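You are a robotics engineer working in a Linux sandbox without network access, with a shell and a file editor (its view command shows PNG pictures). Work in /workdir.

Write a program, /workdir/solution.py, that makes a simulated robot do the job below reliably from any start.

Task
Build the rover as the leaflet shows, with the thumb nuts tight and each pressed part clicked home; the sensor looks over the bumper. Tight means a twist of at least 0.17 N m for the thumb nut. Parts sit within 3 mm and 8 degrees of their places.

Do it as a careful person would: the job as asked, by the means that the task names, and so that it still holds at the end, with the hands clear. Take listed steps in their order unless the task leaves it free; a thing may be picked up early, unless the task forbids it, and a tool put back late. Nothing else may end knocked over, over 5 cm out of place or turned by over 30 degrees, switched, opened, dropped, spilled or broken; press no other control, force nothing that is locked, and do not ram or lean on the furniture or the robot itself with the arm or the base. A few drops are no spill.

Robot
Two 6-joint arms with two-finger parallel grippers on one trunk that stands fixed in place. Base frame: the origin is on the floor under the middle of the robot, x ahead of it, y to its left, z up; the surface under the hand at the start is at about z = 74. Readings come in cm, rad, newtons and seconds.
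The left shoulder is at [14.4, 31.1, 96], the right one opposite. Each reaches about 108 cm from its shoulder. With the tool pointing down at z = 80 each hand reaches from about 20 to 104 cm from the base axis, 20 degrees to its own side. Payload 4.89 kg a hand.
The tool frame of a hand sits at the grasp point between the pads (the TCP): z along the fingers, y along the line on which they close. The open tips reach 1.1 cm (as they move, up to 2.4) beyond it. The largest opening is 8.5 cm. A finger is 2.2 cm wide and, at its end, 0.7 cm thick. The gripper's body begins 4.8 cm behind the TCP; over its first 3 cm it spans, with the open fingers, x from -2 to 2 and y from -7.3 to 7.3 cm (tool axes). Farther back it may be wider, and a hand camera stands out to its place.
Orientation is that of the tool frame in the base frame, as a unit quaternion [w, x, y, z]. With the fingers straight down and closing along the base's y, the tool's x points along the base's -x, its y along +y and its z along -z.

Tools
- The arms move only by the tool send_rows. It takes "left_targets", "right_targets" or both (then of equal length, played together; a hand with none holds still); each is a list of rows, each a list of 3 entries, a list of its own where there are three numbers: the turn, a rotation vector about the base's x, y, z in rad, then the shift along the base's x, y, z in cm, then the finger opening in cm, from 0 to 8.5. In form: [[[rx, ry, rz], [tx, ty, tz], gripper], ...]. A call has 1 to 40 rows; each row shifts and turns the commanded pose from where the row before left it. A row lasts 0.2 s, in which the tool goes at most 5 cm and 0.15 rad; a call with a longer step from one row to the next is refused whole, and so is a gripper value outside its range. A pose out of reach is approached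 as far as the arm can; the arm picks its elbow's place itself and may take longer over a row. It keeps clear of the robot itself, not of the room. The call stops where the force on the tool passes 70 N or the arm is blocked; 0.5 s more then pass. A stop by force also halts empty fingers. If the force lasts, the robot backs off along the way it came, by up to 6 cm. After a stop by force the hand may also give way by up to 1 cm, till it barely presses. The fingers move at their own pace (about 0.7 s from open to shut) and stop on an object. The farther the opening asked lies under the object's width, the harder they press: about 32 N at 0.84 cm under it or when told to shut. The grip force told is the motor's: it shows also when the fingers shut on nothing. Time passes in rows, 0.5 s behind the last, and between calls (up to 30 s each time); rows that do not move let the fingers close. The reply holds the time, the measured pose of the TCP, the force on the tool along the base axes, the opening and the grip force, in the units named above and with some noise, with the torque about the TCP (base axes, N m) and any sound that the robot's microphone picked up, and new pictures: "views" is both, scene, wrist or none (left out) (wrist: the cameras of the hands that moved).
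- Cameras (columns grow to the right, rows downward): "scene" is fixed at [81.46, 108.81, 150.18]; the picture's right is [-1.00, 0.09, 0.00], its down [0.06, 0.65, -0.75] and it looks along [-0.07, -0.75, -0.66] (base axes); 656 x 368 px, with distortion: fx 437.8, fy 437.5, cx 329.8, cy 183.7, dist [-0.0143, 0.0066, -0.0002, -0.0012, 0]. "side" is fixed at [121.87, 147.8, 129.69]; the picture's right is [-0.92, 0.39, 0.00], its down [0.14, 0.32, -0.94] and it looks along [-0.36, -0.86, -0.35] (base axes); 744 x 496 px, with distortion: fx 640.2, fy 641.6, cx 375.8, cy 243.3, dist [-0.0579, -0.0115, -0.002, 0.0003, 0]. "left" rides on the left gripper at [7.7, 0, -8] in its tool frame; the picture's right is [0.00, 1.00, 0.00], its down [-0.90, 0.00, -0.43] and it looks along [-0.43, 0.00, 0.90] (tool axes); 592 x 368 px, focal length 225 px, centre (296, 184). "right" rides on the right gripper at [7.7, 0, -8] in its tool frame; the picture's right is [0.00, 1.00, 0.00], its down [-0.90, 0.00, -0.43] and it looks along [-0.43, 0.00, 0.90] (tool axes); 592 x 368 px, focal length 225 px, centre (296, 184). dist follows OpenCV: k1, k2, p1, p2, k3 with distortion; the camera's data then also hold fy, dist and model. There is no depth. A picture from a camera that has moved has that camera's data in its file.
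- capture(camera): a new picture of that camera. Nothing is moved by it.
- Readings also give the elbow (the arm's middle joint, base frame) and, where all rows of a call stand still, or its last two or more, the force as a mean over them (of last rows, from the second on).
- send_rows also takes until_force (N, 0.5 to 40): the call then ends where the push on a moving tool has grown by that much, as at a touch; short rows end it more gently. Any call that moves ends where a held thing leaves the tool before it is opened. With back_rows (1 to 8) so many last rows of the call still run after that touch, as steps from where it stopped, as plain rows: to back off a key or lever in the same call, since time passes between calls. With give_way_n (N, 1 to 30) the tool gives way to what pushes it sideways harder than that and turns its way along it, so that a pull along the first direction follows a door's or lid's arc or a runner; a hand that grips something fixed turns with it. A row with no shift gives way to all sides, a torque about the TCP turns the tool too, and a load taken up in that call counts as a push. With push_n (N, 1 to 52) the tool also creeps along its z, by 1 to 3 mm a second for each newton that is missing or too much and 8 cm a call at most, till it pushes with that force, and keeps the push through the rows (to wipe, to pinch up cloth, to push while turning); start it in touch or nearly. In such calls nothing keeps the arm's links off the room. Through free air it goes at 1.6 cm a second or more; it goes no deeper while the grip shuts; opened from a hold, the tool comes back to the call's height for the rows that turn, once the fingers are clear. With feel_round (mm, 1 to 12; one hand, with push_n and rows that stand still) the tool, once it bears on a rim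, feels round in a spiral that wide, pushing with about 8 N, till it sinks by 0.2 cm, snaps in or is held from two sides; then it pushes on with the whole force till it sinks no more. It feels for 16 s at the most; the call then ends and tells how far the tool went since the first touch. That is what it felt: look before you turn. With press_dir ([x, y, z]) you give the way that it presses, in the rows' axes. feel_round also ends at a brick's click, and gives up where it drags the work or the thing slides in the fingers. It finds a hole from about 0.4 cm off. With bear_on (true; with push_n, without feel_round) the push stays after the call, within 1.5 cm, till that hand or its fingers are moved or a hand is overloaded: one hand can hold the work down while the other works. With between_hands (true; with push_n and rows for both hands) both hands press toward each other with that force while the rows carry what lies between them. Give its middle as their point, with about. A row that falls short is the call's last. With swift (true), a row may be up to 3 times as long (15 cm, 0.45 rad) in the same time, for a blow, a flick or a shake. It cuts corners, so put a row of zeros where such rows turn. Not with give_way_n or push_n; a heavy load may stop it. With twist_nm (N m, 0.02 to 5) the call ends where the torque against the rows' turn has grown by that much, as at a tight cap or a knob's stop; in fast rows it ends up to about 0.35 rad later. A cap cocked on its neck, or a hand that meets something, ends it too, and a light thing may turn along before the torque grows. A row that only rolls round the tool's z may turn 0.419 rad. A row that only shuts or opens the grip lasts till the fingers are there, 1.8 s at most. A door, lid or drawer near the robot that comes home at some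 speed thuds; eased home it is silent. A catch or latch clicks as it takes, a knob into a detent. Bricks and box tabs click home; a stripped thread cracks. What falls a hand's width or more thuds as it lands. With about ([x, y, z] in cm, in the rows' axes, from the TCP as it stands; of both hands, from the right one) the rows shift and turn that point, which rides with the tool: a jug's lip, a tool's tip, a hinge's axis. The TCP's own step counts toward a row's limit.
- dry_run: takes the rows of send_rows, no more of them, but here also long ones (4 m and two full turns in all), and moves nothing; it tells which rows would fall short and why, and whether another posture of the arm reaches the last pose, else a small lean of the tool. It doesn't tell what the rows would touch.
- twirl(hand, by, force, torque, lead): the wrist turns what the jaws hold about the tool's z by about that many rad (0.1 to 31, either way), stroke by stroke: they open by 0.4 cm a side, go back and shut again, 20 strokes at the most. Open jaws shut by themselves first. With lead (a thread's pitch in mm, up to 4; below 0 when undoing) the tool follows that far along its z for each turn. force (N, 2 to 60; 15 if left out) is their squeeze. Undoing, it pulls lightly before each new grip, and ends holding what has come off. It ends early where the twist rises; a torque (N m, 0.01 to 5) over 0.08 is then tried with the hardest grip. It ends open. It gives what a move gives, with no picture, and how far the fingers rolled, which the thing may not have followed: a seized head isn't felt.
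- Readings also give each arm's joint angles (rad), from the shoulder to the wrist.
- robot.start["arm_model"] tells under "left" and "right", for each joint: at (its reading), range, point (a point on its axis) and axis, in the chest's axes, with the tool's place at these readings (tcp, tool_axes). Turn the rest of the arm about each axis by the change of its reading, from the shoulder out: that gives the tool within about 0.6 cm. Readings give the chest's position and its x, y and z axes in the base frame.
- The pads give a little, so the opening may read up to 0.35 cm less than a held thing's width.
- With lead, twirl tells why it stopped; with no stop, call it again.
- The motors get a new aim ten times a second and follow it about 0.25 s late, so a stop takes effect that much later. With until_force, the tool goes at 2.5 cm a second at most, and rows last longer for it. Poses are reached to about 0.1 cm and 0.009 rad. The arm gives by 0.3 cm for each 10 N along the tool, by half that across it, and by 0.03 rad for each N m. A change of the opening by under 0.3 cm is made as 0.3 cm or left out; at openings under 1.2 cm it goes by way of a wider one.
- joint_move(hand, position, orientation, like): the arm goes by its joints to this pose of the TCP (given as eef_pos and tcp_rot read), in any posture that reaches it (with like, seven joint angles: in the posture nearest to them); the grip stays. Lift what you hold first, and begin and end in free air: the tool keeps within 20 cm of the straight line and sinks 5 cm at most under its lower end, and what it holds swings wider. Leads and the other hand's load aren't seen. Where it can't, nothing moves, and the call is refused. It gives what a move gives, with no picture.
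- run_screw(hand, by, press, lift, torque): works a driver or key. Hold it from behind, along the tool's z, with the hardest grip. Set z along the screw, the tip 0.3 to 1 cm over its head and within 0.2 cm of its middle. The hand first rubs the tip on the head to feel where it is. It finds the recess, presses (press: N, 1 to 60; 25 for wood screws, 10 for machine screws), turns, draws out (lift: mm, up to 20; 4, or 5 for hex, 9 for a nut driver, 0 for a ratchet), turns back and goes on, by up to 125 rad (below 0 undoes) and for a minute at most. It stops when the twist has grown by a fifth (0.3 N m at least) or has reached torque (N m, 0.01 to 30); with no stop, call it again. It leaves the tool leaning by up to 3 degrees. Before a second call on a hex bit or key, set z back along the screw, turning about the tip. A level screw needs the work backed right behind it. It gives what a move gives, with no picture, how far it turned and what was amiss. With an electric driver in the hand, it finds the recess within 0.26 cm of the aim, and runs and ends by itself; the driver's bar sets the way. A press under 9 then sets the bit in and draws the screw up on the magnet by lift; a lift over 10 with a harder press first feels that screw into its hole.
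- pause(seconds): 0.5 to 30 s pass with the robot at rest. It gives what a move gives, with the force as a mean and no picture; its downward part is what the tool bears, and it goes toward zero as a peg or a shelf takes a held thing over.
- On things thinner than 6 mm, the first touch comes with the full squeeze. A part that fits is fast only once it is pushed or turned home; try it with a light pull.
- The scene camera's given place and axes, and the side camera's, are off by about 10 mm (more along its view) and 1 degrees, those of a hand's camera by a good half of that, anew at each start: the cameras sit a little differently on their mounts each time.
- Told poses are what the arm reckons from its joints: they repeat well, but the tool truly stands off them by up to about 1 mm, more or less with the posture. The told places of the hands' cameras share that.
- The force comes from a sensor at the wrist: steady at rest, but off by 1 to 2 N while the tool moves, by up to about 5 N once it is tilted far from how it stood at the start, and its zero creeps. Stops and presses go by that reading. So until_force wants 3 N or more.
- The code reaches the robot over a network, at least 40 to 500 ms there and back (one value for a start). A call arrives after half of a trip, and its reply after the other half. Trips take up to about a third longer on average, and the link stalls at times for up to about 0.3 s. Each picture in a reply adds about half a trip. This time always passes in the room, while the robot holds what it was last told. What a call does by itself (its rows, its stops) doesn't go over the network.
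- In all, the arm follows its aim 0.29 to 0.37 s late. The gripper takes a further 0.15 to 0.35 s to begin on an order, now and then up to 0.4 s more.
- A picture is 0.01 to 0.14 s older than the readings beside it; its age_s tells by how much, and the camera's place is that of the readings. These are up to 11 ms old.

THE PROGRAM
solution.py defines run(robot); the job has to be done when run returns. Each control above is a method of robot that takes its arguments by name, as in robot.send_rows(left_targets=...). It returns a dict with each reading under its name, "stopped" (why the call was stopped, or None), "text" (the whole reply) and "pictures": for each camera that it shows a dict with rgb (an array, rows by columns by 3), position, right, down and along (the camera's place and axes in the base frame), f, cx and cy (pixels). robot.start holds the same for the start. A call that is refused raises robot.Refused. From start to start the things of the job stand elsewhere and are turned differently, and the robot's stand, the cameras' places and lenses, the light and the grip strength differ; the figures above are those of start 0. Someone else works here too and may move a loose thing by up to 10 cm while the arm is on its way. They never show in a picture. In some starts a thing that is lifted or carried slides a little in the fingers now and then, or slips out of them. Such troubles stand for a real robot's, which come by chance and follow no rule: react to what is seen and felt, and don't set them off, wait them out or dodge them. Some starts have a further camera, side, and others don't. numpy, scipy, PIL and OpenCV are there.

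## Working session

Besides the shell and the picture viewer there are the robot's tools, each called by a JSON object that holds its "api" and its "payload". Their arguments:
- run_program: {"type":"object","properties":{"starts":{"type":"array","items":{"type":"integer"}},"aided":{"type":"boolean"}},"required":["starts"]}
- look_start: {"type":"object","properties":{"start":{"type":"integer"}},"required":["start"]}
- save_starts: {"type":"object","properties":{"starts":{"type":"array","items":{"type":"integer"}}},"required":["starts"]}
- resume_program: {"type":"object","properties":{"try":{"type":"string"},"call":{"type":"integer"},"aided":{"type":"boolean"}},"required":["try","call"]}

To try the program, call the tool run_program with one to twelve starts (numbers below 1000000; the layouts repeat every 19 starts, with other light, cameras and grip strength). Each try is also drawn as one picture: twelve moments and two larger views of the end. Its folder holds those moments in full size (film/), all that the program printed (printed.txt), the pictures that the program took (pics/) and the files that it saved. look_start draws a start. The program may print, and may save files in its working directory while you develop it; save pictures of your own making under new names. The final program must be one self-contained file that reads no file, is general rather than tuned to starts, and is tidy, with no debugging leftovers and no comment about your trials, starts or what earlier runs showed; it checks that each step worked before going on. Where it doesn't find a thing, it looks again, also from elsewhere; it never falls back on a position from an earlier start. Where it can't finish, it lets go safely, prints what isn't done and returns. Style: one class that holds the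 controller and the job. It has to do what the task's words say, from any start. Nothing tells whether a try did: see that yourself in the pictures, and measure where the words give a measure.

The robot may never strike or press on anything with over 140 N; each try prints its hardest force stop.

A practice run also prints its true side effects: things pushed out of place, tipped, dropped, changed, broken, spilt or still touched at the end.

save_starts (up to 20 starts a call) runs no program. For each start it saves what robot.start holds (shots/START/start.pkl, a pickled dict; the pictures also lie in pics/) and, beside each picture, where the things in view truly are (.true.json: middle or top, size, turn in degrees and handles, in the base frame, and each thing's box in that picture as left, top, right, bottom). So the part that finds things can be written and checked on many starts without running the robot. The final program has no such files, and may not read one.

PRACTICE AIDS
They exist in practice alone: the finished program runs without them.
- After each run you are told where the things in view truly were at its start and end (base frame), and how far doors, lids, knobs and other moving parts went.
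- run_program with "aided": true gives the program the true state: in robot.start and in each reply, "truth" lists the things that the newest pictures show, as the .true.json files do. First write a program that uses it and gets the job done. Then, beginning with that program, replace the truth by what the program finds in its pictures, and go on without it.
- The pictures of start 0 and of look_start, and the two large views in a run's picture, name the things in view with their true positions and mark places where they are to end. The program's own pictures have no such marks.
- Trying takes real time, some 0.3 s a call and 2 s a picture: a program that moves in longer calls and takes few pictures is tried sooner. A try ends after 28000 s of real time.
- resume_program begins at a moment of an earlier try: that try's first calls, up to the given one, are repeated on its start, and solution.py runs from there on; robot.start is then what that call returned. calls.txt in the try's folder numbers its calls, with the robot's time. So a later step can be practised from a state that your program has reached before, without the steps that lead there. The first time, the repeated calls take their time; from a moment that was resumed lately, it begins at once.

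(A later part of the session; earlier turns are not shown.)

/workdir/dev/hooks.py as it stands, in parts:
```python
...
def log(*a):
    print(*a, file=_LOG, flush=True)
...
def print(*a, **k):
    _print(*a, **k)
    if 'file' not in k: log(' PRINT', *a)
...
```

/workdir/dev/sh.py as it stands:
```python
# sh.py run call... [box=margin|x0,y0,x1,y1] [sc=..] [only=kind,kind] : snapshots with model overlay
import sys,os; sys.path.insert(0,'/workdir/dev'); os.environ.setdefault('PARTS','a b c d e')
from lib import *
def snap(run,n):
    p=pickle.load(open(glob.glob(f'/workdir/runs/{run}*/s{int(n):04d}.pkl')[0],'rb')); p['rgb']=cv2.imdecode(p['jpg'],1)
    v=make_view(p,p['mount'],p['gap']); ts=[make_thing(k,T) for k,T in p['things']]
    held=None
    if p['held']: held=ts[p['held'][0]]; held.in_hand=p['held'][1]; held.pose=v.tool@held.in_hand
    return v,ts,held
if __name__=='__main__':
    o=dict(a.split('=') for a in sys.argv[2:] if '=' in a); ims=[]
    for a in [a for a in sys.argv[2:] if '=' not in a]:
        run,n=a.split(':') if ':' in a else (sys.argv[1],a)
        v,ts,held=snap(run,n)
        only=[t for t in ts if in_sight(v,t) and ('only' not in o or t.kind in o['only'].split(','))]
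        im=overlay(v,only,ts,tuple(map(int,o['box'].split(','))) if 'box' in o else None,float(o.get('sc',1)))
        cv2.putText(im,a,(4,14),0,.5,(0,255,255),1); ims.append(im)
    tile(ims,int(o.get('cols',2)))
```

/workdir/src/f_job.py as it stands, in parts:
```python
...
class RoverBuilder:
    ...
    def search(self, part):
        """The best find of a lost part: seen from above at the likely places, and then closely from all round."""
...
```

```bash
cd /workdir && python3 - <<'E'
import glob,re
import numpy as np
for f in sorted(glob.glob('runs/03[035]_start*/log.txt')):
    L=open(f).read().split('\n')
    for i,l in enumerate(L):
        if 'TIGHTEN' in l:
            j=i
            while 'twirl' not in L[j]: j-=1
            g=[re.search(r' g([\d.]+)/([\d.]+)',x) for x in L[j+1:i-1]]
            z=[float(re.search(r'-> \[.*, .*, ([\d.]+)\]',x)[1]) for x in L[j+1:i-1]]
            tr=next((x for x in L[i:i+12] if x.startswith(' track')),'')
            rot=re.search(r'r\[(.*)\]',tr)
            print(f[5:17],l[9:].split(' grip')[0],'g',''.join({'2.39':'_','2.43':'-','2.49':'^'}.get(m[1],'?') for m in g),g[0][2],f'z {z[0]:.2f} {z[-1]:.2f}','rot',rot and rot[1].split()[-1])
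E
```

```text
030_start200 True [0.   0.07 0.07 0.1  0.14 0.18 0.18 0.25] g ?????????? 36.8 z 82.27 82.24 rot 0.
030_start200 True [0.   0.09 0.12 0.17 0.18 0.22 0.28] g ????????? 36.8 z 82.50 82.49 rot -0.4
030_start200 True [0.   0.13 0.22 0.29] g ?????? 36.8 z 82.19 82.18 rot -0.2
030_start201 True [0.   0.09 0.1  0.14 0.2  0.22 0.25] g ????????? 33.8 z 82.34 82.33 rot -0.7
030_start201 True [0.   0.06 0.11 0.12 0.18 0.2  0.21 0.15 0.07] g ??????????? 33.9 z 82.55 82.48 rot -0.9
030_start201 True [0.   0.07 0.13 0.15 0.2  0.23] g ???????? 33.6 z 82.27 82.27 rot -0.5
030_start202 True [0.   0.13 0.19 0.26] g ?????? 40.9 z 82.50 82.50 rot -0.2
030_start202 True [0.   0.13 0.19 0.13 0.26] g ??????? 40.9 z 82.28 82.27 rot -0.7
030_start202 True [0.   0.1  0.12 0.14 0.17 0.22 0.16 0.08] g ?????????? 41.1 z 82.10 82.06 rot -0.2
030_start203 True [0.   0.12 0.11 0.19 0.2  0.25] g ???????? 41.9 z 82.41 82.41 rot -0.2
030_start203 True [0.   0.12 0.13 0.17 0.2  0.26] g ???????? 41.9 z 82.40 82.39 rot -0.
030_start203 True [0.   0.13 0.16 0.22 0.28] g ??????? 41.6 z 82.33 82.32 rot -0.2
030_start204 True [0.   0.05 0.04 0.08 0.12 0.15 0.16 0.17 0.21 0.25] g ???????????? 36.6 z 82.17 82.11 rot -0.6
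030_start204 True [0.   0.1  0.1  0.16 0.21 0.25] g ???????? 36.8 z 82.26 82.25 rot -0.2
030_start204 True [0.   0.13 0.17 0.23 0.27] g ??????? 36.4 z 82.21 82.20 rot -1.
030_start205 True [0.   0.11 0.12 0.14 0.24] g ??????? 33.9 z 82.47 82.46 rot -0.2
030_start205 True [0.   0.06 0.11 0.13 0.15 0.17 0.17 0.29] g ?????????? 33.9 z 82.47 82.44 rot -0.5
030_start205 True [0.   0.09 0.14 0.14 0.17 0.23 0.26] g ????????? 33.6 z 82.14 82.12 rot 0.2
030_start206 True [0.   0.12 0.15 0.17 0.23] g ??????? 30.7 z 82.51 82.50 rot -0.3
030_start206 True [0.   0.15 0.12 0.24] g ?????? 30.8 z 82.31 82.30 rot -0.4
030_start206 True [0.   0.12 0.2  0.2  0.26] g ??????? 31.2 z 82.18 82.16 rot -0.2
030_start207 True [0.   0.1  0.14 0.18 0.25] g ??????? 31.9 z 82.35 82.36 rot -0.
030_start207 True [0.   0.08 0.09 0.14 0.17 0.17 0.27] g ????___?? 31.5 z 82.39 82.37 rot -0.2
030_start207 True [0.   0.16 0.21 0.29] g ?????? 32.5 z 82.32 82.30 rot 0.4
030_start208 True [0.   0.09 0.09 0.13 0.2  0.23 0.29] g ????????? 42.0 z 82.34 82.33 rot -0.1
030_start208 True [0.   0.06 0.07 0.1  0.09 0.13 0.18 0.24] g ????????__ 41.9 z 82.23 82.20 rot -1.
030_start208 True [0.   0.09 0.1  0.16 0.22 0.25] g ???????? 41.4 z 82.41 82.40 rot -1.
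030_start209 True [0.   0.11 0.17 0.2  0.25] g ??????? 30.7 z 82.20 82.18 rot -0.6
030_start209 True [0.   0.09 0.12 0.16 0.19 0.21 0.16 0.11] g ?????????? 30.5 z 82.43 82.40 rot 0.2
030_start209 True [0.   0.1  0.12 0.15 0.19 0.19 0.25] g ????????? 30.5 z 82.45 82.43 rot 0.2
030_start210 True [0.   0.11 0.15 0.18 0.21 0.24] g ???????? 31.9 z 82.51 82.48 rot -0.3
030_start210 True [0.   0.14 0.12 0.13 0.23 0.27] g ???????? 32.0 z 82.49 82.48 rot -0.6
030_start210 True [0.   0.1  0.14 0.15 0.2  0.25] g ???????? 31.6 z 82.33 82.32 rot -0.4
030_start211 True [0.   0.11 0.16 0.15 0.19 0.24] g ???????? 44.9 z 82.24 82.23 rot -0.8
030_start211 True [0.   0.1  0.09 0.08 0.13 0.15 0.14 0.26] g ???????___ 44.8 z 82.46 82.43 rot -0.8
030_start211 True [0.   0.1  0.12 0.15 0.15 0.26] g ________ 44.9 z 82.36 82.36 rot -0.3
033_start212 True [0.   0.06 0.08 0.07 0.09 0.14 0.21 0.2  0.16 0.27] g ???????????? 30.1 z 82.37 82.33 rot -0.4
033_start212 True [0.   0.09 0.14 0.15 0.18 0.2  0.25] g ????????? 29.5 z 82.33 82.32 rot 0.
033_start212 True [0.   0.14 0.19 0.25] g ?????? 30.0 z 82.27 82.26 rot -0.6
033_start213 True [0.   0.09 0.13 0.15 0.15 0.22 0.25] g ?????____ 37.5 z 82.47 82.46 rot -0.9
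033_start213 True [0.   0.07 0.12 0.14 0.15 0.2  0.27] g ?????____ 37.6 z 82.34 82.32 rot -0.6
033_start213 True [0.   0.1  0.15 0.17 0.22 0.29] g ???????? 37.8 z 82.41 82.41 rot -0.1
033_start214 True [0.   0.18 0.22 0.24] g ____?? 30.5 z 82.26 82.26 rot -0.2
033_start214 True [0.   0.08 0.15 0.15 0.17 0.21 0.27] g _______?? 30.6 z 82.41 82.39 rot -0.6
033_start214 True [0.   0.11 0.14 0.16 0.23 0.26] g ???????? 30.7 z 82.34 82.34 rot 0.
033_start215 False [0.   0.1  0.11 0.16 0.17 0.14 0.08] g ????????? 37.9 z 82.29 82.24 rot None
033_start215 True [0.   0.12 0.2  0.21 0.25] g ??????? 37.5 z 82.24 82.20 rot -0.2
033_start215 True [0.   0.19 0.22 0.27] g ?????? 37.8 z 82.15 82.13 rot -0.2
033_start215 True [0.   0.05 0.08 0.09 0.12 0.15 0.17 0.18 0.28] g ??????????? 37.7 z 82.40 82.35 rot -0.2
033_start216 True [0.   0.09 0.11 0.15 0.15 0.2  0.2  0.27] g ?????????? 33.1 z 82.23 82.20 rot -0.4
033_start216 True [0.   0.07 0.09 0.12 0.13 0.18 0.19 0.23] g ?????????? 32.7 z 82.47 82.44 rot 0.1
033_start216 True [0.   0.09 0.11 0.15 0.2  0.19 0.23 0.28] g ?????????? 32.6 z 82.26 82.24 rot -0.3
033_start217 True [0.   0.08 0.13 0.11 0.16 0.16 0.21 0.21 0.27] g ???????____ 43.9 z 82.23 82.20 rot 0.1
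033_start217 True [0.   0.07 0.1  0.11 0.13 0.18 0.19 0.28] g ???????___ 43.8 z 82.16 82.11 rot -0.3
033_start217 True [0.   0.08 0.11 0.16 0.21 0.21 0.3 ] g ????????? 44.1 z 82.24 82.22 rot -0.4
033_start218 True [0.   0.1  0.09 0.14 0.16 0.2  0.24] g ????????? 32.3 z 82.44 82.43 rot -0.1
033_start218 True [0.   0.11 0.17 0.2  0.24] g ??????? 32.9 z 82.41 82.40 rot 0.2
033_start218 True [0.   0.15 0.2  0.23] g ?????? 32.4 z 82.11 82.10 rot -0.3
033_start219 True [0.   0.14 0.17 0.21 0.26] g ??????? 29.0 z 82.40 82.39 rot -0.2
033_start219 True [0.   0.09 0.1  0.14 0.16 0.19 0.26] g ????????? 28.4 z 82.42 82.40 rot -0.2
033_start219 True [0.   0.13 0.15 0.23] g ?????? 28.5 z 82.41 82.41 rot -0.4
033_start220 True [0.   0.12 0.13 0.17 0.24] g _______ 38.0 z 82.25 82.24 rot -0.
033_start220 True [0.   0.1  0.09 0.13 0.14 0.22 0.25] g ????????? 38.0 z 82.40 82.39 rot -0.1
033_start220 True [0.   0.09 0.12 0.16 0.21 0.25] g ???????? 37.7 z 82.34 82.33 rot -0.4
033_start221 True [0.   0.16 0.2  0.22 0.27] g ??????? 42.7 z 82.30 82.30 rot -1.1
033_start221 True [0.   0.1  0.12 0.17 0.22 0.22 0.29] g ????????? 43.1 z 82.59 82.57 rot -0.5
033_start221 True [0.   0.12 0.15 0.15 0.27] g ??????? 42.9 z 82.10 82.09 rot -0.1
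033_start222 False [0.   0.08 0.1  0.16 0.14 0.19 0.12] g ????????? 43.3 z 82.38 82.35 rot 0.2
033_start222 True [0.   0.28] g ???? 44.2 z 82.37 82.36 rot 0.2
033_start222 True [0.   0.08 0.12 0.14 0.16 0.25] g ----???? 43.7 z 82.35 82.33 rot -0.5
033_start222 True [0.   0.12 0.12 0.12 0.19 0.29] g -------- 43.4 z 82.19 82.18 rot -0.2
033_start223 True [0.   0.09 0.17 0.18 0.24] g ??????? 39.0 z 82.38 82.37 rot -0.4
033_start223 True [0.   0.12 0.14 0.21 0.26] g ??????? 38.8 z 82.53 82.53 rot 0.6
033_start223 True [0.   0.07 0.11 0.05 0.05 0.14 0.18 0.19 0.23 0.26] g ???????????? 38.6 z 82.39 82.27 rot 0.2
035_start224 True [0.   0.13 0.14 0.18 0.19 0.23 0.24] g ______--- 27.9 z 82.14 82.10 rot -0.3
035_start224 True [0.   0.07 0.09 0.13 0.16 0.16 0.2  0.25] g ----___--- 27.6 z 82.32 82.27 rot -0.5
035_start224 True [0.   0.08 0.09 0.15 0.22 0.19 0.23] g ______--- 27.7 z 82.19 82.17 rot -0.2
035_start225 True [0.   0.08 0.14 0.13 0.18 0.2  0.25] g ????????? 29.2 z 82.24 82.21 rot -0.5
035_start225 False [0.   0.08 0.11 0.05 0.11 0.14 0.06] g ????????? 29.4 z 82.31 82.25 rot None
035_start225 True [0.   0.17 0.21 0.22 0.23] g ??????? 28.9 z 82.07 82.03 rot -0.3
035_start225 True [0.   0.09 0.07 0.15 0.15 0.2  0.16 0.28] g ?????????? 28.7 z 82.26 82.22 rot 0.1
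035_start226 True [0.   0.15 0.16 0.22 0.24] g ??????? 36.4 z 82.41 82.40 rot 0.1
035_start226 True [0.   0.15 0.16 0.15 0.24] g ??????? 36.7 z 82.46 82.46 rot -0.6
035_start226 True [0.   0.15 0.25] g ????? 36.9 z 82.43 82.42 rot -0.3
035_start227 True [0.   0.14 0.19 0.24] g ------ 28.3 z 82.27 82.27 rot 0.
035_start227 True [0.   0.1  0.08 0.12 0.15 0.2  0.26] g ???????-- 28.0 z 82.03 82.00 rot 0.4
035_start227 True [0.   0.08 0.11 0.16 0.2  0.24] g ?????--- 28.3 z 82.49 82.49 rot -0.2
035_start228 True [0.   0.06 0.09 0.1  0.11 0.16 0.19 0.21 0.24] g ??????????? 32.7 z 82.17 82.14 rot -0.1
035_start228 True [0.   0.11 0.11 0.17 0.19 0.26] g ???????? 32.7 z 82.32 82.31 rot -0.1
035_start228 True [0.   0.09 0.12 0.11 0.15 0.23] g ???????? 32.8 z 82.37 82.36 rot -0.1
035_start229 True [0.   0.1  0.06 0.16 0.18 0.22 0.23] g ????????? 32.6 z 82.25 82.23 rot -0.2
035_start229 True [0.   0.09 0.1  0.17 0.22 0.25] g ???????? 32.9 z 82.11 82.09 rot -0.3
035_start229 True [0.   0.12 0.15 0.18 0.27] g ??????? 32.7 z 82.34 82.33 rot -0.2
035_start230 True [0.   0.1  0.1  0.13 0.13 0.17 0.22 0.25] g ????????__ 42.8 z 82.23 82.21 rot -0.
035_start230 True [0.   0.11 0.11 0.14 0.22 0.28] g ???????? 43.1 z 82.42 82.42 rot 0.1
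035_start230 True [0.   0.09 0.13 0.16 0.16 0.24] g ???????? 42.7 z 82.27 82.25 rot -0.4
035_start231 True [0.   0.07 0.1  0.14 0.18 0.23] g ???????? 28.4 z 82.07 82.04 rot 0.3
035_start231 True [0.   0.08 0.09 0.13 0.16 0.19 0.21 0.26] g ?????????? 29.2 z 82.53 82.49 rot -0.5
035_start231 True [0.   0.06 0.07 0.1  0.14 0.16 0.2  0.22 0.25] g ??????????? 28.5 z 82.53 82.45 rot 0.
035_start232 True [0.   0.13 0.21 0.2  0.29] g ------- 30.7 z 82.33 82.33 rot -0.4
035_start232 True [0.   0.09 0.11 0.13 0.18 0.22 0.24] g -----__-- 30.2 z 82.39 82.36 rot -0.3
035_start232 True [0.   0.07 0.08 0.11 0.16 0.17 0.19 0.22 0.26] g ------___-- 30.8 z 82.48 82.45 rot -0.4
035_start233 False [0.   0.1  0.1  0.13 0.18 0.14 0.08] g ????????? 34.5 z 82.08 82.00 rot None
035_start233 True [0.   0.12 0.17 0.18 0.24] g ??????? 34.4 z 82.02 81.97 rot -0.5
035_start233 True [0.   0.1  0.13 0.19 0.21 0.3 ] g ???????? 35.6 z 82.25 82.24 rot -0.2
035_start233 True [0.   0.09 0.13 0.14 0.21 0.24] g ???????? 35.3 z 82.27 82.27 rot -0.4
035_start234 True [0.   0.08 0.13 0.15 0.21 0.2  0.12] g ^^^^^^^^^ 38.9 z 82.37 82.31 rot -0.2
035_start234 True [0.   0.11 0.15 0.13 0.15 0.16 0.21 0.28] g ^^^^^????? 39.0 z 82.22 82.17 rot 0.3
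035_start234 True [0.   0.06 0.11 0.14 0.16 0.22 0.26] g ????????? 38.8 z 82.31 82.28 rot -0.7
035_start235 True [0.   0.14 0.17 0.2  0.26] g ??????? 42.3 z 82.34 82.34 rot -0.5
035_start235 False [0.   0.09 0.1  0.14 0.16 0.16 0.12] g ^^^^^^^?? 41.3 z 82.51 82.49 rot -0.7
035_start235 True [0.   0.28] g ^^^^ 41.7 z 82.45 82.45 rot -0.7
035_start235 True [0.   0.12 0.15 0.21 0.27] g ??????? 41.6 z 82.29 82.28 rot -0.3
```

```bash
cd /workdir && grep -n -E "^ track|^==|PRINT|FOUND|DRAG|SETDOWN|pick" runs/035_start225/log.txt | awk '/track/{ if (match($0,/r\[.*\]/)) {s=substr($0,RSTART+2,RLENGTH-3); n=split(s,a," "); if (a[n]+0>0.9||a[n]+0<-0.9) print; } next} {print}' | cut -c1-130 | tail -42
```

```text
252: SETDOWN wheel [89.01 43.58 76.8 ] lost False lean 0
253: pick wheel at [89.01 43.57 76.8 ] up1.00 w5.6 lean0 spare9.5 roll-1.4
281:== 06_bumper after call 188 cpu 59 wall 572
282: pick bumper at [88.42 55.53 74.  ] up1.00 w2.2 lean0 spare9.1 roll-0.4
309:== 07_battery after call 208 cpu 61 wall 619
310: pick battery at [100.27  59.7   74.  ] up1.00 w7.0 lean15 spare2.6 roll0.5
327: SETDOWN battery [89.02 43.47 75.1 ] lost False lean 15
328: pick battery at [89.02 43.47 74.  ] up1.00 w7.0 lean0 spare9.6 roll1.2
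345: track True sup0.57 d [-1.57  0.28  0.  ] r[-0.   0.  -8.8] 
368:== 08_spacer after call 250 cpu 66 wall 704
369: pick spacer at [55.58 27.24 74.  ] up1.00 w1.6 lean0 spare41.2 roll0.1
393:== 09_spacer after call 267 cpu 68 wall 748
394: pick spacer at [66.12 36.13 74.  ] up1.00 w1.6 lean0 spare32.3 roll0.0
417:== 10_spacer after call 283 cpu 70 wall 786
418: pick spacer at [64.89 28.19 74.  ] up1.00 w1.6 lean0 spare32.3 roll0.2
442:== 11_deck after call 300 cpu 71 wall 827
443: pick deck at [70.58 17.71 75.6 ] up1.00 w1.2 lean0 spare23.3 roll-1.0
467:== 12_nut after call 317 cpu 73 wall 859
468: pick nut at [45.89 15.13 74.  ] up1.00 w2.5 lean0 spare45.2 roll-0.1
477: PRINT Setback: the nut slipped out of the fingers.
506: FOUND nut [48.01 18.76 75.23] up[ 1.    0.   -0.02] like0.79 
507: pick nut at [48.3  19.29 75.24] up-0.02 w2.5 lean51 spare40.7 roll1.3
524: SETDOWN nut [58.84 22.28 74.6 ] lost False lean 40
546: FOUND nut [58.82 22.21 74.6 ] up[-0.  0.  1.] like0.88 
547: pick nut at [58.82 22.21 74.  ] up1.00 w2.5 lean0 spare36.6 roll-0.0
597:== 13_nut after call 417 cpu 99 wall 1429
598: pick nut at [42.62  9.68 74.  ] up1.00 w2.5 lean0 spare44.4 roll0.1
650:== 14_nut after call 458 cpu 102 wall 1816
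651: pick nut at [50.02 20.05 74.  ] up1.00 w2.5 lean0 spare44.1 roll0.1
658: PRINT Setback: the fingers missed the nut.
686: FOUND nut [43.68 14.54 74.6 ] up[-0. -0.  1.] like0.86 
687: pick nut at [43.68 14.54 74.  ] up1.00 w2.5 lean0 spare46.7 roll0.1
776:== 15_sensor after call 562 cpu 119 wall 2360
777: pick sensor at [51.78 -1.82 74.  ] up1.00 w4.2 lean0 spare29.4 roll0.4
802:== 16_controller after call 580 cpu 121 wall 2406
803: pick controller at [56.58 12.84 74.  ] up1.00 w4.8 lean0 spare34.6 roll-0.9
829:== 17_beacon after call 599 cpu 123 wall 2460
830: pick beacon at [52.66  7.99 74.  ] up1.00 w2.2 lean0 spare35.3 roll0.1
856:== 18_antenna after call 618 cpu 127 wall 2519
857: pick antenna at [69.71  1.41 74.  ] up1.00 w1.45 lean0 spare17.1 roll-0.0
891: PRINT The rover is built.
896:== end after call 647 cpu 129 wall 2604
```

```bash
cd /workdir && cat src/d_arm.py
```

```text
# ------------------------------------------------------------------------------------ the arms

SHOULDERS = {'left': np.array([6.0, 42.0, 96.0]), 'right': np.array([6.0, -42.0, 96.0])}
UPPER_ARM, FOREARM, WRIST_OFFSET, WRIST_LINK, TOOL_LENGTH = 42.5, 39.2, 13.4, 10.0, 24.2
ARM_RADIUS = 6.0
# The height that the bulky joint at the end of the forearm keeps above the table.
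KNEE_HEIGHT = 12.0


def posture(hand, tool):
    """The arm at this tool pose: reach to spare, roll and bend of the wrist, and points along it."""
    mirror = np.array([1, 1 if hand == 'left' else -1, 1])
    wrist = (apply(tool, -TOOL_LENGTH * Z) - SHOULDERS[hand]) * mirror
    plane = frame(turn=(heading(wrist) + np.arcsin(WRIST_OFFSET / max(np.hypot(*wrist[:2]), 20))) * Z)[:3, :3]
    wrist, axes = wrist @ plane, plane.T @ (tool[:3, :3] * np.outer(mirror, mirror))
    link = unit([-axes[2, 2], 0, axes[0, 2]])
    knee = (wrist - WRIST_LINK * link) * [1, 0, 1]
    stretch = np.linalg.norm(knee)
    bend = np.arccos(min(1, (stretch ** 2 + UPPER_ARM ** 2 - FOREARM ** 2) / (2 * stretch * UPPER_ARM)))
    elbow = UPPER_ARM * apply(frame(turn=-bend * Y), knee / stretch)
    chain = np.array([elbow, knee, wrist - WRIST_LINK * link, wrist, wrist + 9 * axes[:, 2]])
    return Record(spare=UPPER_ARM + FOREARM - stretch, askew=abs(axes[1, 2]),
                  roll=np.arctan2(link @ axes[:, 1], -link @ axes[:, 0]) * mirror[1],
                  chain=chain @ plane.T * mirror + SHOULDERS[hand])


def reachable(hand, tool, spare=0.8):
    arm = posture(hand, tool)
    return spare < arm.spare < 60 and abs(arm.roll) < 2.9 and arm.askew < 0.9


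@lru_cache(maxsize=None)
def gripper_shape(gap):
    """The fingers as they are, and the body and the camera with a margin."""
    return make_shape(*finger_solids(gap), block(BLACK, 2.1, 4.1, (-9.5, -4.8)),
                      turned(BLACK, [(-16, 4.4), (-8.5, 4.4)], sides=10),
                      block(BLACK, (-6.2, 10.8), 2.8, (-12.5, -7.2)))


@lru_cache(maxsize=None)
def tips_shape(gap):
    return make_shape(*list(finger_solids(gap))[::4])


def clearance(hand, tool, gap, cloud, enough=1.0):
    """The room that gripper and arm keep from the table and the points, up to what is enough."""
    gripper = Record(shape=gripper_shape(round(gap, 1)), pose=tool)
    chain = posture(hand, tool).chain
    room = min(room_around(gripper, cloud, enough), chain[1, 2] - KNEE_HEIGHT - TABLE_HEIGHT,
               above_table(gripper) + 0.75 * (above_table(gripper) > 0.2))
    high = cloud[cloud[:, 2] > chain[:, 2].min() - ARM_RADIUS - enough]
    for a, b in zip(chain, chain[1:]) if len(high) else ():
        share = np.clip((high - a) @ (b - a) / ((b - a) @ (b - a)), 0, 1)
        room = min(room, np.linalg.norm(high - a - np.outer(share, b - a), axis=1).min() - ARM_RADIUS)
    return room


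def route(hand, start, goal, stride):
    """Poses from start to goal, a row apart; the tool rolls the way that the wrist allows."""
    swing = turn_between(start[:3, 2], goal[:3, 2])
    roll = turn_of(inverse(frame(turn=swing) @ start) @ goal)[2]
    allowed = posture(hand, goal).roll - posture(hand, start).roll
    roll = allowed + wrap(roll - allowed)
    count = int(np.ceil(max(distance(start, goal) / stride, np.hypot(np.linalg.norm(swing), roll) / 0.145, 1)))
    poses = []
    for share in np.arange(1, count + 1) / count:
        poses.append(frame(turn=share * swing) @ start @ frame(turn=share * roll * Z))
        poses[-1][:3, 3] = (1 - share) * start[:3, 3] + share * goal[:3, 3]
    return poses


def drawn_in(hand, tool, spare):
    """The tool moved toward the shoulder till the arm has this much reach to spare."""
    return shifted(tool, min(posture(hand, tool).spare - spare, 0) * along(outward(hand, tool[:3, 3])))


def pointing(yaw, lean=0.0):
    """The tool pointing down, but leaning toward yaw, with the camera on the far side from that."""
    return frame(turn=yaw * Z) @ frame(turn=(np.pi - lean) * Y)


def backed(tool, way):
    """The tool drawn back along its fingers."""
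    return tool @ frame(-way * Z)


def vantage(point, away, yaw, lean):
    """The tool pose from which the camera sees the point, clear of the fingers, from so far away."""
    tool = pointing(yaw, lean)
    return shifted(tool, point - apply(tool @ LENS, away * unit([0, -0.15, 1])))


def outward(hand, point):
    return heading(point - SHOULDERS[hand])


# ------------------------------------------------------------------------------------ grips

def pinch(width, middle, turns, seating=None, bites=(1.2, 0.9, 0.6, 0.3), aside=0.6):
    """Two faces to hold a part by: across its y axis, turned by any one of the turns.

    A bite is how far the finger tips go past the middle. The seating one is for putting the
    part in its place; a pinch without it only serves to carry the part. Leaning fingers may
    also grip so far aside, which keeps their corners off the table.
    """
    return Record(width=width, frames=[frame(middle, turn) for turn in turns], seating=seating, bites=bites,
                  asides=(0, -aside, aside))


# How far the tool can tilt near the table: at all, and with the camera underneath.
MOST_TILT, MOST_TILT_ON_CAMERA = 1.05, 0.7
ACROSS, ENDWISE = [0 * Z], [TURN / 4 * Z]
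ALL_ROUND = np.outer(np.radians(range(0, 180, 15)), Z)
PINCHES = {
    'motor': [pinch(2.4, (0.45, 0, 1.5), ACROSS, 0.3), pinch(2.4, (-1.7, 0, 1.0), ACROSS),
              pinch(6.75, (0, 0, 1.2), ENDWISE, bites=(0.7, 0.4))],
    'clip': [pinch(4.2, (0, 0, 2.3), ACROSS, 0.4), *[pinch(1.8, (0, 1.3 * s, 2.4), ENDWISE) for s in SIDES]],
    'wheel': [pinch(5.6, (0, 0, 0), ACROSS, 0.9),
              *[pinch(5.6, (0.4 * s, 0, 0), np.outer(np.radians(range(-90, 90, 5)), X), bites=(0.8, 0.4, 0.2))
                for s in SIDES],
              pinch(1.8, (0, 0, 0), ENDWISE, bites=(0.3, -0.4, -1.0, -1.5, -2.0))],
    'bumper': [pinch(2.2, (0, 0, 1.2), ACROSS, 0.7),
               *[pinch(2.2, (x, 0, 1.1), [0 * X, TURN / 4 * X], bites=(0.7, -0.5)) for x in (0, -2.5, 2.5)]],
    'battery': [pinch(7.0, (0, 0, 1.4), ENDWISE, 0.35), *[pinch(3.4, (x, 0, 1.3), ACROSS) for x in (0, -1.3, 1.3)]],
    'spacer': [pinch(1.6, (0, 0, 2.4), ALL_ROUND, 0.4)],
    'deck': [pinch(1.2, (0, 0.3, 0.95), ACROSS, 0.4)],
    'nut': [pinch(2.5, (0, 0, 0.75), ALL_ROUND, 0.5, bites=(0.9, 0.6, 0.3, 0.1), aside=0.9)],
    'sensor': [pinch(4.2, (0, 0, 1.9), ENDWISE, 0.4), pinch(2.1, (0, -0.25, 1.8), ACROSS)],
    'controller': [pinch(4.8, (0, 0, 1.1), ACROSS, 0.6), pinch(5.6, (0, 0, 1.1), ENDWISE, 0.6)],
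    'antenna': [pinch(1.45, (0, 0, 2.8), ALL_ROUND, 1.6)],
    'beacon': [pinch(2.2, (0, 0, 1.2), ALL_ROUND, 0.8), pinch(2.2, (0, 0, 1.8), ALL_ROUND)],
}


def grips_of(faces, base, bite, pitch=0.0, aside=0.0, play=1.3):
    """Tool poses, in the part's frame, that take a pinch at a pitch about its axis, either way round."""
    pose = base @ frame(turn=(np.pi + pitch) * Y) @ frame((aside, 0, bite - finger_tip(faces.width)))
    return [Record(pose=pose @ frame(turn=side * Z), width=faces.width,
                   opening=min(faces.width + play, 8.5), release=min(faces.width + 0.7, 8.5)) for side in (0, np.pi)]


def lean_of(tool):
    return float(np.arccos(np.clip(-tool[2, 2], -1, 1)))


def grip_cost(tool, gap, cloud, least):
    """How awkward it is to come down into this pose; inf where it can't be done."""
    if not all(reachable('left', backed(tool, way), 0.2) for way in (0, 4)):
        return np.inf
    arm = posture('left', tool)
    room = min(clearance('left', backed(tool, way), gap, cloud) for way in (0, 1.5, 3.5))
    return 2 * (1 - room) + 0.1 * arm.roll ** 2 + 0.6 * max(1.5 - arm.spare, 0) if room > least else np.inf


def seating_grips(part, target, cloud):
    """The best grip to pick the part up by, and the same as it is to be at the target; or None."""
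    options = []
    alike = YAW_PERIODS[part.kind] < TURN
    for faces in PINCHES[part.kind]:
        if faces.seating and stands(part):
            grips = [grip for base in faces.frames for grip in grips_of(faces, base, faces.seating)]
            picks = [grip_cost(part.pose @ grip.pose, grip.opening, cloud, 0.3) for grip in grips]
            places = [grip_cost(target @ grip.pose, grip.release, cloud, 0.05) for grip in grips]
            options += [(picks[i] + places[k], grips[i], grips[k])
                        for i, k in product(range(len(grips)), repeat=2) if alike or i == k]
    cost, pick, place = min(options, key=lambda option: option[0], default=(np.inf, None, None))
    return (pick, place) if cost < np.inf else None


def landing(kind, in_hand, gap):
    """How a held part can be set down on its foot, or else on a side: the cost, and the tool's tilt."""
    axes, size = righted(kind, in_hand, -Z)[:3, :3], np.ptp(SHAPES[kind].corners, axis=0)
    options = []
    for top in np.vstack([np.eye(3), -np.eye(3)]):
        wanted = turn_between(axes @ top, -Z)
        tilt = wanted / max(1, np.linalg.norm(wanted) / MOST_TILT, -wanted[1] / MOST_TILT_ON_CAMERA)
        tool = pointing(0.0) @ frame(turn=tilt)
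        up = tool[2, :3] @ axes / size
        if up @ top > 1.2 * np.abs(up - top * (up @ top)).max():
            fall = (above_table(Record(shape=SHAPES[kind], pose=tool @ in_hand))
                    - above_table(Record(shape=gripper_shape(gap), pose=tool)))
            options.append((np.arccos(top[2]) + 2 * np.linalg.norm(wanted - tilt) + max(fall, 0), tilt))
    return min(options, key=lambda option: option[0], default=(TURN, np.zeros(3)))


def carrying_grip(part, cloud, play=1.3, least=0.2):
    """A grip, leaning as little as may be, to pick the part up by and set it down upright; or None."""
    options = []
    for rank, faces in enumerate(PINCHES[part.kind]):
        for base, pitch in product(faces.frames, np.radians(range(-180, 180, 5))):
            tool = part.pose @ base @ frame(turn=(np.pi + pitch) * Y)
            lean, shallow = lean_of(tool), backed(tool, finger_tip(faces.width) - min(faces.bites))
            if lean < MOST_TILT + 0.05 and posture('left', shallow).spare > -0.3:
                options += [(2 * lean + 0.8 * (1.2 - bite) + 0.6 * abs(aside) + 0.3 * min(rank, 1),
                             (faces, base, bite, pitch, aside, play))
                            for bite, aside in product(faces.bites, faces.asides if lean > 0.4 else (0,))]
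    best = (np.inf, None)
    near = cloud[np.linalg.norm(cloud - centre_of(part), axis=1) < part.shape.radius + 2]
    for cost, choice in sorted(options, key=lambda option: option[0]):
        if cost >= best[0]:
            break
        grips = grips_of(*choice)
        tips = Record(shape=tips_shape(grips[0].opening), pose=part.pose @ grips[0].pose)
        for grip in grips if above_table(tips) > 0.2 and room_around(tips, near, 0.3) > least else ():
            tool = part.pose @ grip.pose
            if reachable('left', tool, 0.2) and above_table(Record(shape=gripper_shape(grip.width), pose=tool)) > 0.2:
                total = cost + 4 * landing(part.kind, inverse(grip.pose), grip.width)[0]
                total += grip_cost(tool, grip.opening, cloud, least) if total < best[0] else 0
                best = min(best, (total, grip), key=lambda option: option[0])
    return best[1]


def touching(point, cloud):
    """The handiest tool pose in which the shut finger tips rest on the point; or None."""
    best = (np.inf, None)
    for lean, yaw in product((0, 0.35, -0.35, 0.7, -0.7, -MOST_TILT), np.arange(24) * TURN / 24):
        tool = pointing(yaw, lean)
        tool = shifted(tool, point - apply(tool, [1.1 * np.sign(lean), 0, finger_tip(0)]))
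        if 4 * abs(lean) < best[0]:
            best = min(best, (4 * abs(lean) + grip_cost(tool, 0, cloud, 0.1), tool), key=lambda option: option[0])
    return best[1]


def summit(part):
    """Of the highest points of a part, the one most nearly over its centre."""
    points = cloud_of([part])
    points = points[points[:, 2] > points[:, 2].max() - 0.1]
    return points[np.linalg.norm((points - centre_of(part))[:, :2], axis=1).argmin()]


def drag_for(part, tool, cloud, on_top):
    """The level shift that drags the part, with the tool on it, into the open and within reach; or None."""
    def merit(shift):
        reach = np.linalg.norm((centre_of(part) + shift - SHOULDERS['left'])[:2])
        return room(shift) - 0.4 * max(reach - 90, 0) - 0.05 * np.linalg.norm(shift)

    def room(shift):
        return room_around(placed(part, shifted(part.pose, shift)), cloud, 5)

    best, least = (merit(0 * Z) + 0.3, None), min(room(0 * Z) - 0.15, 0.4)
    for angle in np.arange(24) * TURN / 24:
        for shift in np.outer(np.arange(1, 13), along(angle)):
            hand = shifted(tool, shift)
            if (room(shift) < least or not on_top(centre_of(part) + shift)
                    or not reachable('left', hand, 0.2) or clearance('left', hand, 0, cloud) < 0.1):
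                break
            best = max(best, (merit(shift), shift), key=lambda option: option[0])
    return best[1]
```

```bash
cd /workdir && sed -n 309,367p runs/035_start225/log.txt | cut -c1-175; sed -n 650,662p runs/035_start225/log.txt | cut -c1-175
```

```text
== 07_battery after call 208 cpu 61 wall 619
 pick battery at [100.27  59.7   74.  ] up1.00 w7.0 lean15 spare2.6 roll0.5
  #209 t392.6 send_ l n9 [20.07 26.16 -2.44]  -> [98.92, 59.91, 80.47] F[ 0.9  0.1 -0.6] M[-0.03  0.08 -0.03] g8.32/0.1  
  #210 look
 shows battery True sup0.56 d [ 0.02 -0.07 -0.  ] r[ 0.  -0.   0.1]
  #211 t394.0 send_ l n1 [ 0.33 -0.04 -0.97]  -> [99.25, 59.85, 79.51] F[0.9 0.6 0.2] M[-0.06  0.13 -0.03] g8.32/0.0  
  #212 t396.4 send_ l n8 [ 0.89 -0.15 -3.38] {'until_force': 8} -> [100.16, 59.71, 76.13] F[ 0.7  0.1 -0.3] M[0.01 0.08 0.  ] g8.32/0.1  
  #213 t397.9 send_ l n1 [0. 0. 0.]  -> [100.15, 59.71, 76.13] F[ 0.6  0.1 -0.1] M[-0.01  0.08  0.  ] g6.99/28.5  
  #214 t399.3 send_ l n3 [0. 0. 3.]  -> [100.17, 59.72, 79.13] F[ 1.1  1.  -1.9] M[-0.11  0.11 -0.04] g6.99/28.7  
  #215 look
 load battery d [ 0.02 -0.02 -0.01] r[0.  0.1 0.1]  
  #216 t403.1 send_ l n8 [-11.24 -16.07   2.01]  -> [88.95, 43.68, 81.12] F[ 0.2  0.3 -1.6] M[-0.03  0.03 -0.01] g6.99/29.1  
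  #217 look
 load battery d [ 0.01 -0.01 -0.  ] r[ 0.   0.  -0.1]  
  #218 t406.2 send_ l n9 [ 0.01 -0.   -4.2 ] {'until_force': 8} -> [88.94, 43.65, 76.84] F[ 0.5  0.2 -1.6] M[-0.04  0.06 -0.02] g6.99/28.9  
  #219 t409.2 send_ l n10 [ 0.  0. -1.] {'until_force': 3.5} -> [88.96, 43.63, 76.16] F[0.3 0.2 0.1] M[-0.05  0.05  0.02] g6.99/29.0  STOP : the force on the tool changed by a
  #220 t410.6 send_ l n1 [0. 0. 0.]  -> [88.96, 43.64, 76.16] F[ 0.   0.1 -0.1] M[-0.02  0.    0.01] g7.73/0.1  
  #221 t412.1 send_ l n4 [-0.58  1.02  4.35]  -> [88.42, 44.71, 80.43] F[ 0.4  0.5 -0.4] M[-0.08  0.06 -0.04] g7.73/0.0  
 SETDOWN battery [89.02 43.47 75.1 ] lost False lean 15
 pick battery at [89.02 43.47 74.  ] up1.00 w7.0 lean0 spare9.6 roll1.2
  #222 t413.4 send_ l n2 [ 0.64 -1.18  0.69]  -> [89.06, 43.53, 81.19] F[-0.2  0.5 -0.1] M[-0.06 -0.01 -0.01] g8.32/0.0  
  #223 look
 shows battery True sup0.66 d [-0.01 -0.03 -0.  ] r[-0. -0.  0.]
  #224 t414.7 send_ l n1 [ 0.01 -0.03 -1.  ]  -> [89.07, 43.48, 80.12] F[-0.3  0.1 -0.2] M[-0.02 -0.03  0.  ] g8.32/0.0  
  #225 t416.9 send_ l n7 [ 0.  -0.  -3.5] {'until_force': 8} -> [89.07, 43.46, 76.62] F[-0.1  0.9 -0.4] M[-0.11 -0.01  0.01] g8.32/0.0  
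  #226 t418.2 send_ l n1 [0. 0. 0.]  -> [89.08, 43.47, 76.64] F[0.4 1.1 0. ] M[-0.14  0.03  0.02] g6.99/29.0  
  #227 t419.8 send_ l n3 [0. 0. 3.]  -> [89.04, 43.47, 79.64] F[-0.3  0.8 -1.2] M[-0.1  -0.06 -0.02] g6.99/28.5  
  #228 t421.3 send_ l n3 [0.   0.   5.31]  -> [89.07, 43.47, 85.03] F[-0.2  0.5 -1.7] M[-0.07 -0.02 -0.04] g6.99/28.9  
  #229 t423.4 send_ l n7 [  0.26 -16.12   0.  ]  -> [89.37, 27.43, 84.96] F[-0.5  1.  -1.7] M[-0.14 -0.07  0.  ] g6.99/28.5  
  #230 t424.6 send_ l n2 [ 0.    0.   -4.06]  -> [89.37, 27.38, 80.92] F[-0.6  0.4 -1.1] M[-0.07 -0.08 -0.01] g6.99/28.7  
  #231 t426.0 send_ l n3 [ 0.   0.  -1.5]  -> [89.37, 27.39, 79.41] F[-0.1  0.1 -1.1] M[ 0.   -0.02  0.01] g6.99/28.5  
  #232 look
 load battery d [ 0.02 -0.03 -0.01] r[-0.  -0.1 -0.1]  
 track False sup0.03 d [ 0.01  0.   -0.  ] r[-0.   0.  -0.1] 
  #233 t428.9 send_ l n6 [-3.68  2.37 13.46]  -> [85.67, 29.81, 92.8] F[ 0.   0.5 -2.5] M[-0.05  0.   -0.02] g6.99/28.6  
  #234 look
 track True sup0.57 d [-1.57  0.28  0.  ] r[-0.   0.  -8.8] 
  #235 t432.1 send_ l n6 [  4.28  -1.86 -11.87]  -> [89.95, 27.91, 80.94] F[-0.6  0.3 -1.3] M[-0.03 -0.07 -0.01] g6.99/28.3  
  #236 t433.4 send_ l n3 [ 0.   0.  -1.5]  -> [89.96, 27.91, 79.48] F[ 0.   0.2 -1.7] M[-0.01  0.    0.01] g6.99/29.0  
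  #237 look
 load battery d [ 0.01 -0.   -0.01] r[ 0.  -0.  -0.1]  
 track True sup0.41 d [-0.   -0.03 -0.  ] r[0. 0. 0.] 
  #238 t435.4 send_ l n1 [-0.02  0.02 -0.01]  -> [89.96, 27.91, 79.49] F[ 0.1  0.1 -1.4] M[-0.01  0.02  0.01] g6.99/29.0  
  #239 t438.1 send_ l n9 [ 0.    0.   -1.77] {'until_force': 5} -> [89.95, 27.92, 78.11] F[0.3 0.6 0. ] M[-0.09  0.01  0.01] g6.99/28.9  STOP  the force on the tool changed by
 sink battery -0.01
  #240 t439.9 send_ l n1 [0. 0. 0.]  -> [89.95, 27.91, 78.11] F[ 0.   0.6 -0.6] M[-0.07  0.01 -0.01] g7.73/0.1  
  #241 t441.4 send_ l n4 [-0.02 -0.05  4.5 ]  -> [89.89, 27.92, 82.57] F[ 0.   0.5 -0.4] M[-0.06  0.01  0.  ] g7.73/0.1  
  #242 look
 track True sup0.45 d [ 0.01 -0.01 -0.  ] r[0. 0. 0.] 
 SITS battery True sup0.65 d [ 0.07 -0.04  0.05] r[-1.8  0.  -0.2] fast False
  #243 t443.6 send_ l n2 [-0.05  0.1   0.52]  -> [89.82, 28.02, 83.09] F[ 0.1  0.7 -0.6] M[-0.09  0.01 -0.02] g7.73/0.1  
  #244 t445.5 send_ l n1 [0. 0. 0.]  -> [89.82, 28.02, 83.08] F[ 0.   1.  -0.5] M[-0.13  0.   -0.02] g0.0/22.0  
  #245 t449.2 send_ l n14 [ 0.   0.  -3.5] {'until_force': 5} -> [89.84, 27.99, 80.01] F[-0.4  0.1  0.2] M[-0.03  0.    0.01] g0.0/19.4  STOP : the force on the tool changed b
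  #246 t451.0 send_ l n5 [0 0 0] {'push_n': 20} -> [89.84, 27.99, 80.0] F[-6.4  0.9 20.9] M[0.03 0.17 0.  ] g0.0/18.7  
  #247 t452.8 send_ l n5 [0 0 0] {'push_n': 36} -> [89.84, 27.99, 80.0] F[-11.2   1.3  36.7] M[0.05 0.3  0.02] g0.0/19.0  
  #248 t454.5 send_ l n5 [0 0 0] {'push_n': 7} -> [89.85, 27.99, 80.01] F[-2.3  0.7  6.7] M[-0.04  0.03  0.01] g0.0/19.1  
  #249 t455.9 send_ l n3 [0 0 0] {'push_n': 1} -> [89.85, 27.99, 80.01] F[-0.4  0.6  2. ] M[-0.04 -0.04  0.  ] g0.0/19.2  
 PROBE battery clicked False sank 0.01
  #250 t457.3 send_ l n3 [ 0.03 -0.02  3.12]  -> [89.92, 27.97, 83.08] F[ 0.2  0.3 -0.7] M[-0.04  0.03 -0.01] g0.0/21.7  
== 14_nut after call 458 cpu 102 wall 1816
 pick nut at [50.02 20.05 74.  ] up1.00 w2.5 lean0 spare44.1 roll0.1
  #459 t1104.3 send_ l n10 [-29.8  -10.37  -5.27]  -> [50.0, 20.0, 81.02] F[ 0.4  0.5 -2.1] M[-0.05  0.06 -0.01] g3.85/0.1  
  #460 look
 shows nut True sup0.67 d [ 0.04  0.   -0.  ] r[-0.  0.  0.]
  #461 t1105.6 send_ l n1 [ 0.07  0.05 -0.86]  -> [50.11, 20.12, 80.21] F[ 0.4  1.4 -1.4] M[-0.2   0.06  0.01] g3.85/0.1  
  #462 t1107.8 send_ l n7 [ 0.   0.  -3.5] {'until_force': 8} -> [50.12, 20.02, 76.66] F[ 0.7  1.1 -1.3] M[-0.16  0.11  0.  ] g3.85/0.1  
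  #463 t1109.3 send_ l n1 [0. 0. 0.]  -> [50.12, 20.09, 76.65] F[ 0.9  1.  -1.4] M[-0.15  0.12  0.  ] g1.37/0.0  
 PRINT Setback: the fingers missed the nut.
  #464 t1110.8 send_ l n1 [0. 0. 0.]  -> [50.12, 20.1, 76.65] F[ 0.8  0.9 -1.4] M[-0.13  0.12  0.  ] g1.96/0.1  
  #465 t1113.6 send_ l n6 [-0.01  0.03  5.  ] {'until_force': 15} -> [50.08, 20.09, 81.67] F[ 0.3  1.  -2. ] M[-0.15  0.04 -0.03] g1.96/0.0  
  #466 t1115.6 send_ l n1 [0. 0. 0.]  -> [50.07, 20.09, 81.65] F[ 0.3  0.8 -1.8] M[-0.12  0.05 -0.03] g8.51/0.0  
  #467 t1117.1 send_ l n2 [0.   0.   7.33]  -> [50.04, 20.13, 89.03] F[ 0.1  1.4 -2.1] M[-0.19  0.02 -0.02] g8.51/0.1  
```

```bash
cd /workdir && sed -n 296,308p runs/035_start225/log.txt | cut -c1-175; python3 dev/sh.py 035_start225 208 210 215 217 223 232 only=chassis,wheel,bumper sc=0.9 cols=3
```

```text
 track True sup0.47 d [-0.  0.  0.] r[-0.   0.  -0.1] 
  #200 t376.3 send_ l n1 [-0.02 -0.01  0.01]  -> [78.86, 33.73, 80.1] F[ 0.  -0.1 -0.2] M[0.03 0.01 0.  ] g2.18/28.8  
  #201 t379.3 send_ l n11 [ 0.    0.   -2.06] {'until_force': 5} -> [78.86, 33.72, 78.55] F[ 0.1 -0.1  1. ] M[ 0.03 -0.02 -0.01] g2.18/28.7  STOP : the force on the tool chang
 sink bumper 0.11
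  #202 t381.1 send_ l n5 [0 0 0] {'push_n': 20} -> [78.89, 33.71, 78.5] F[-5.4  0.7 20.1] M[-0.01  0.24 -0.03] g2.18/28.7  
  #203 t382.8 send_ l n5 [0 0 0] {'push_n': 30} -> [78.85, 33.71, 78.4] F[-8.8  0.3 30.1] M[ 0.07  0.3  -0.03] g2.18/29.1 {'heard': 'snap'} 
  #204 t384.6 send_ l n5 [0 0 0] {'push_n': 7} -> [78.85, 33.71, 78.4] F[-1.4  0.3  5.8] M[ 0.04  0.06 -0.04] g2.18/28.8  
  #205 t386.0 send_ l n3 [0 0 0] {'push_n': 1} -> [78.85, 33.72, 78.4] F[ 0.4  0.1 -0.2] M[ 0.07 -0.01 -0.03] g2.18/29.3  
  #206 t387.3 send_ l n1 [0. 0. 0.]  -> [78.85, 33.72, 78.4] F[ 0.2  0.3 -0.2] M[-0.02  0.02  0.  ] g2.92/0.0  
  #207 t388.7 send_ l n3 [0.01 0.04 4.5 ]  -> [78.83, 33.73, 82.89] F[ 0.6  0.6 -0.6] M[-0.08  0.1  -0.03] g2.92/0.1  
  #208 look
 track True sup0.46 d [0.01 0.02 0.  ] r[-0.   0.   0.1] 
 SITS bumper True sup0.70 d [-0.04  0.02 -0.09] r[0.2 0.3 0. ] fast True
```

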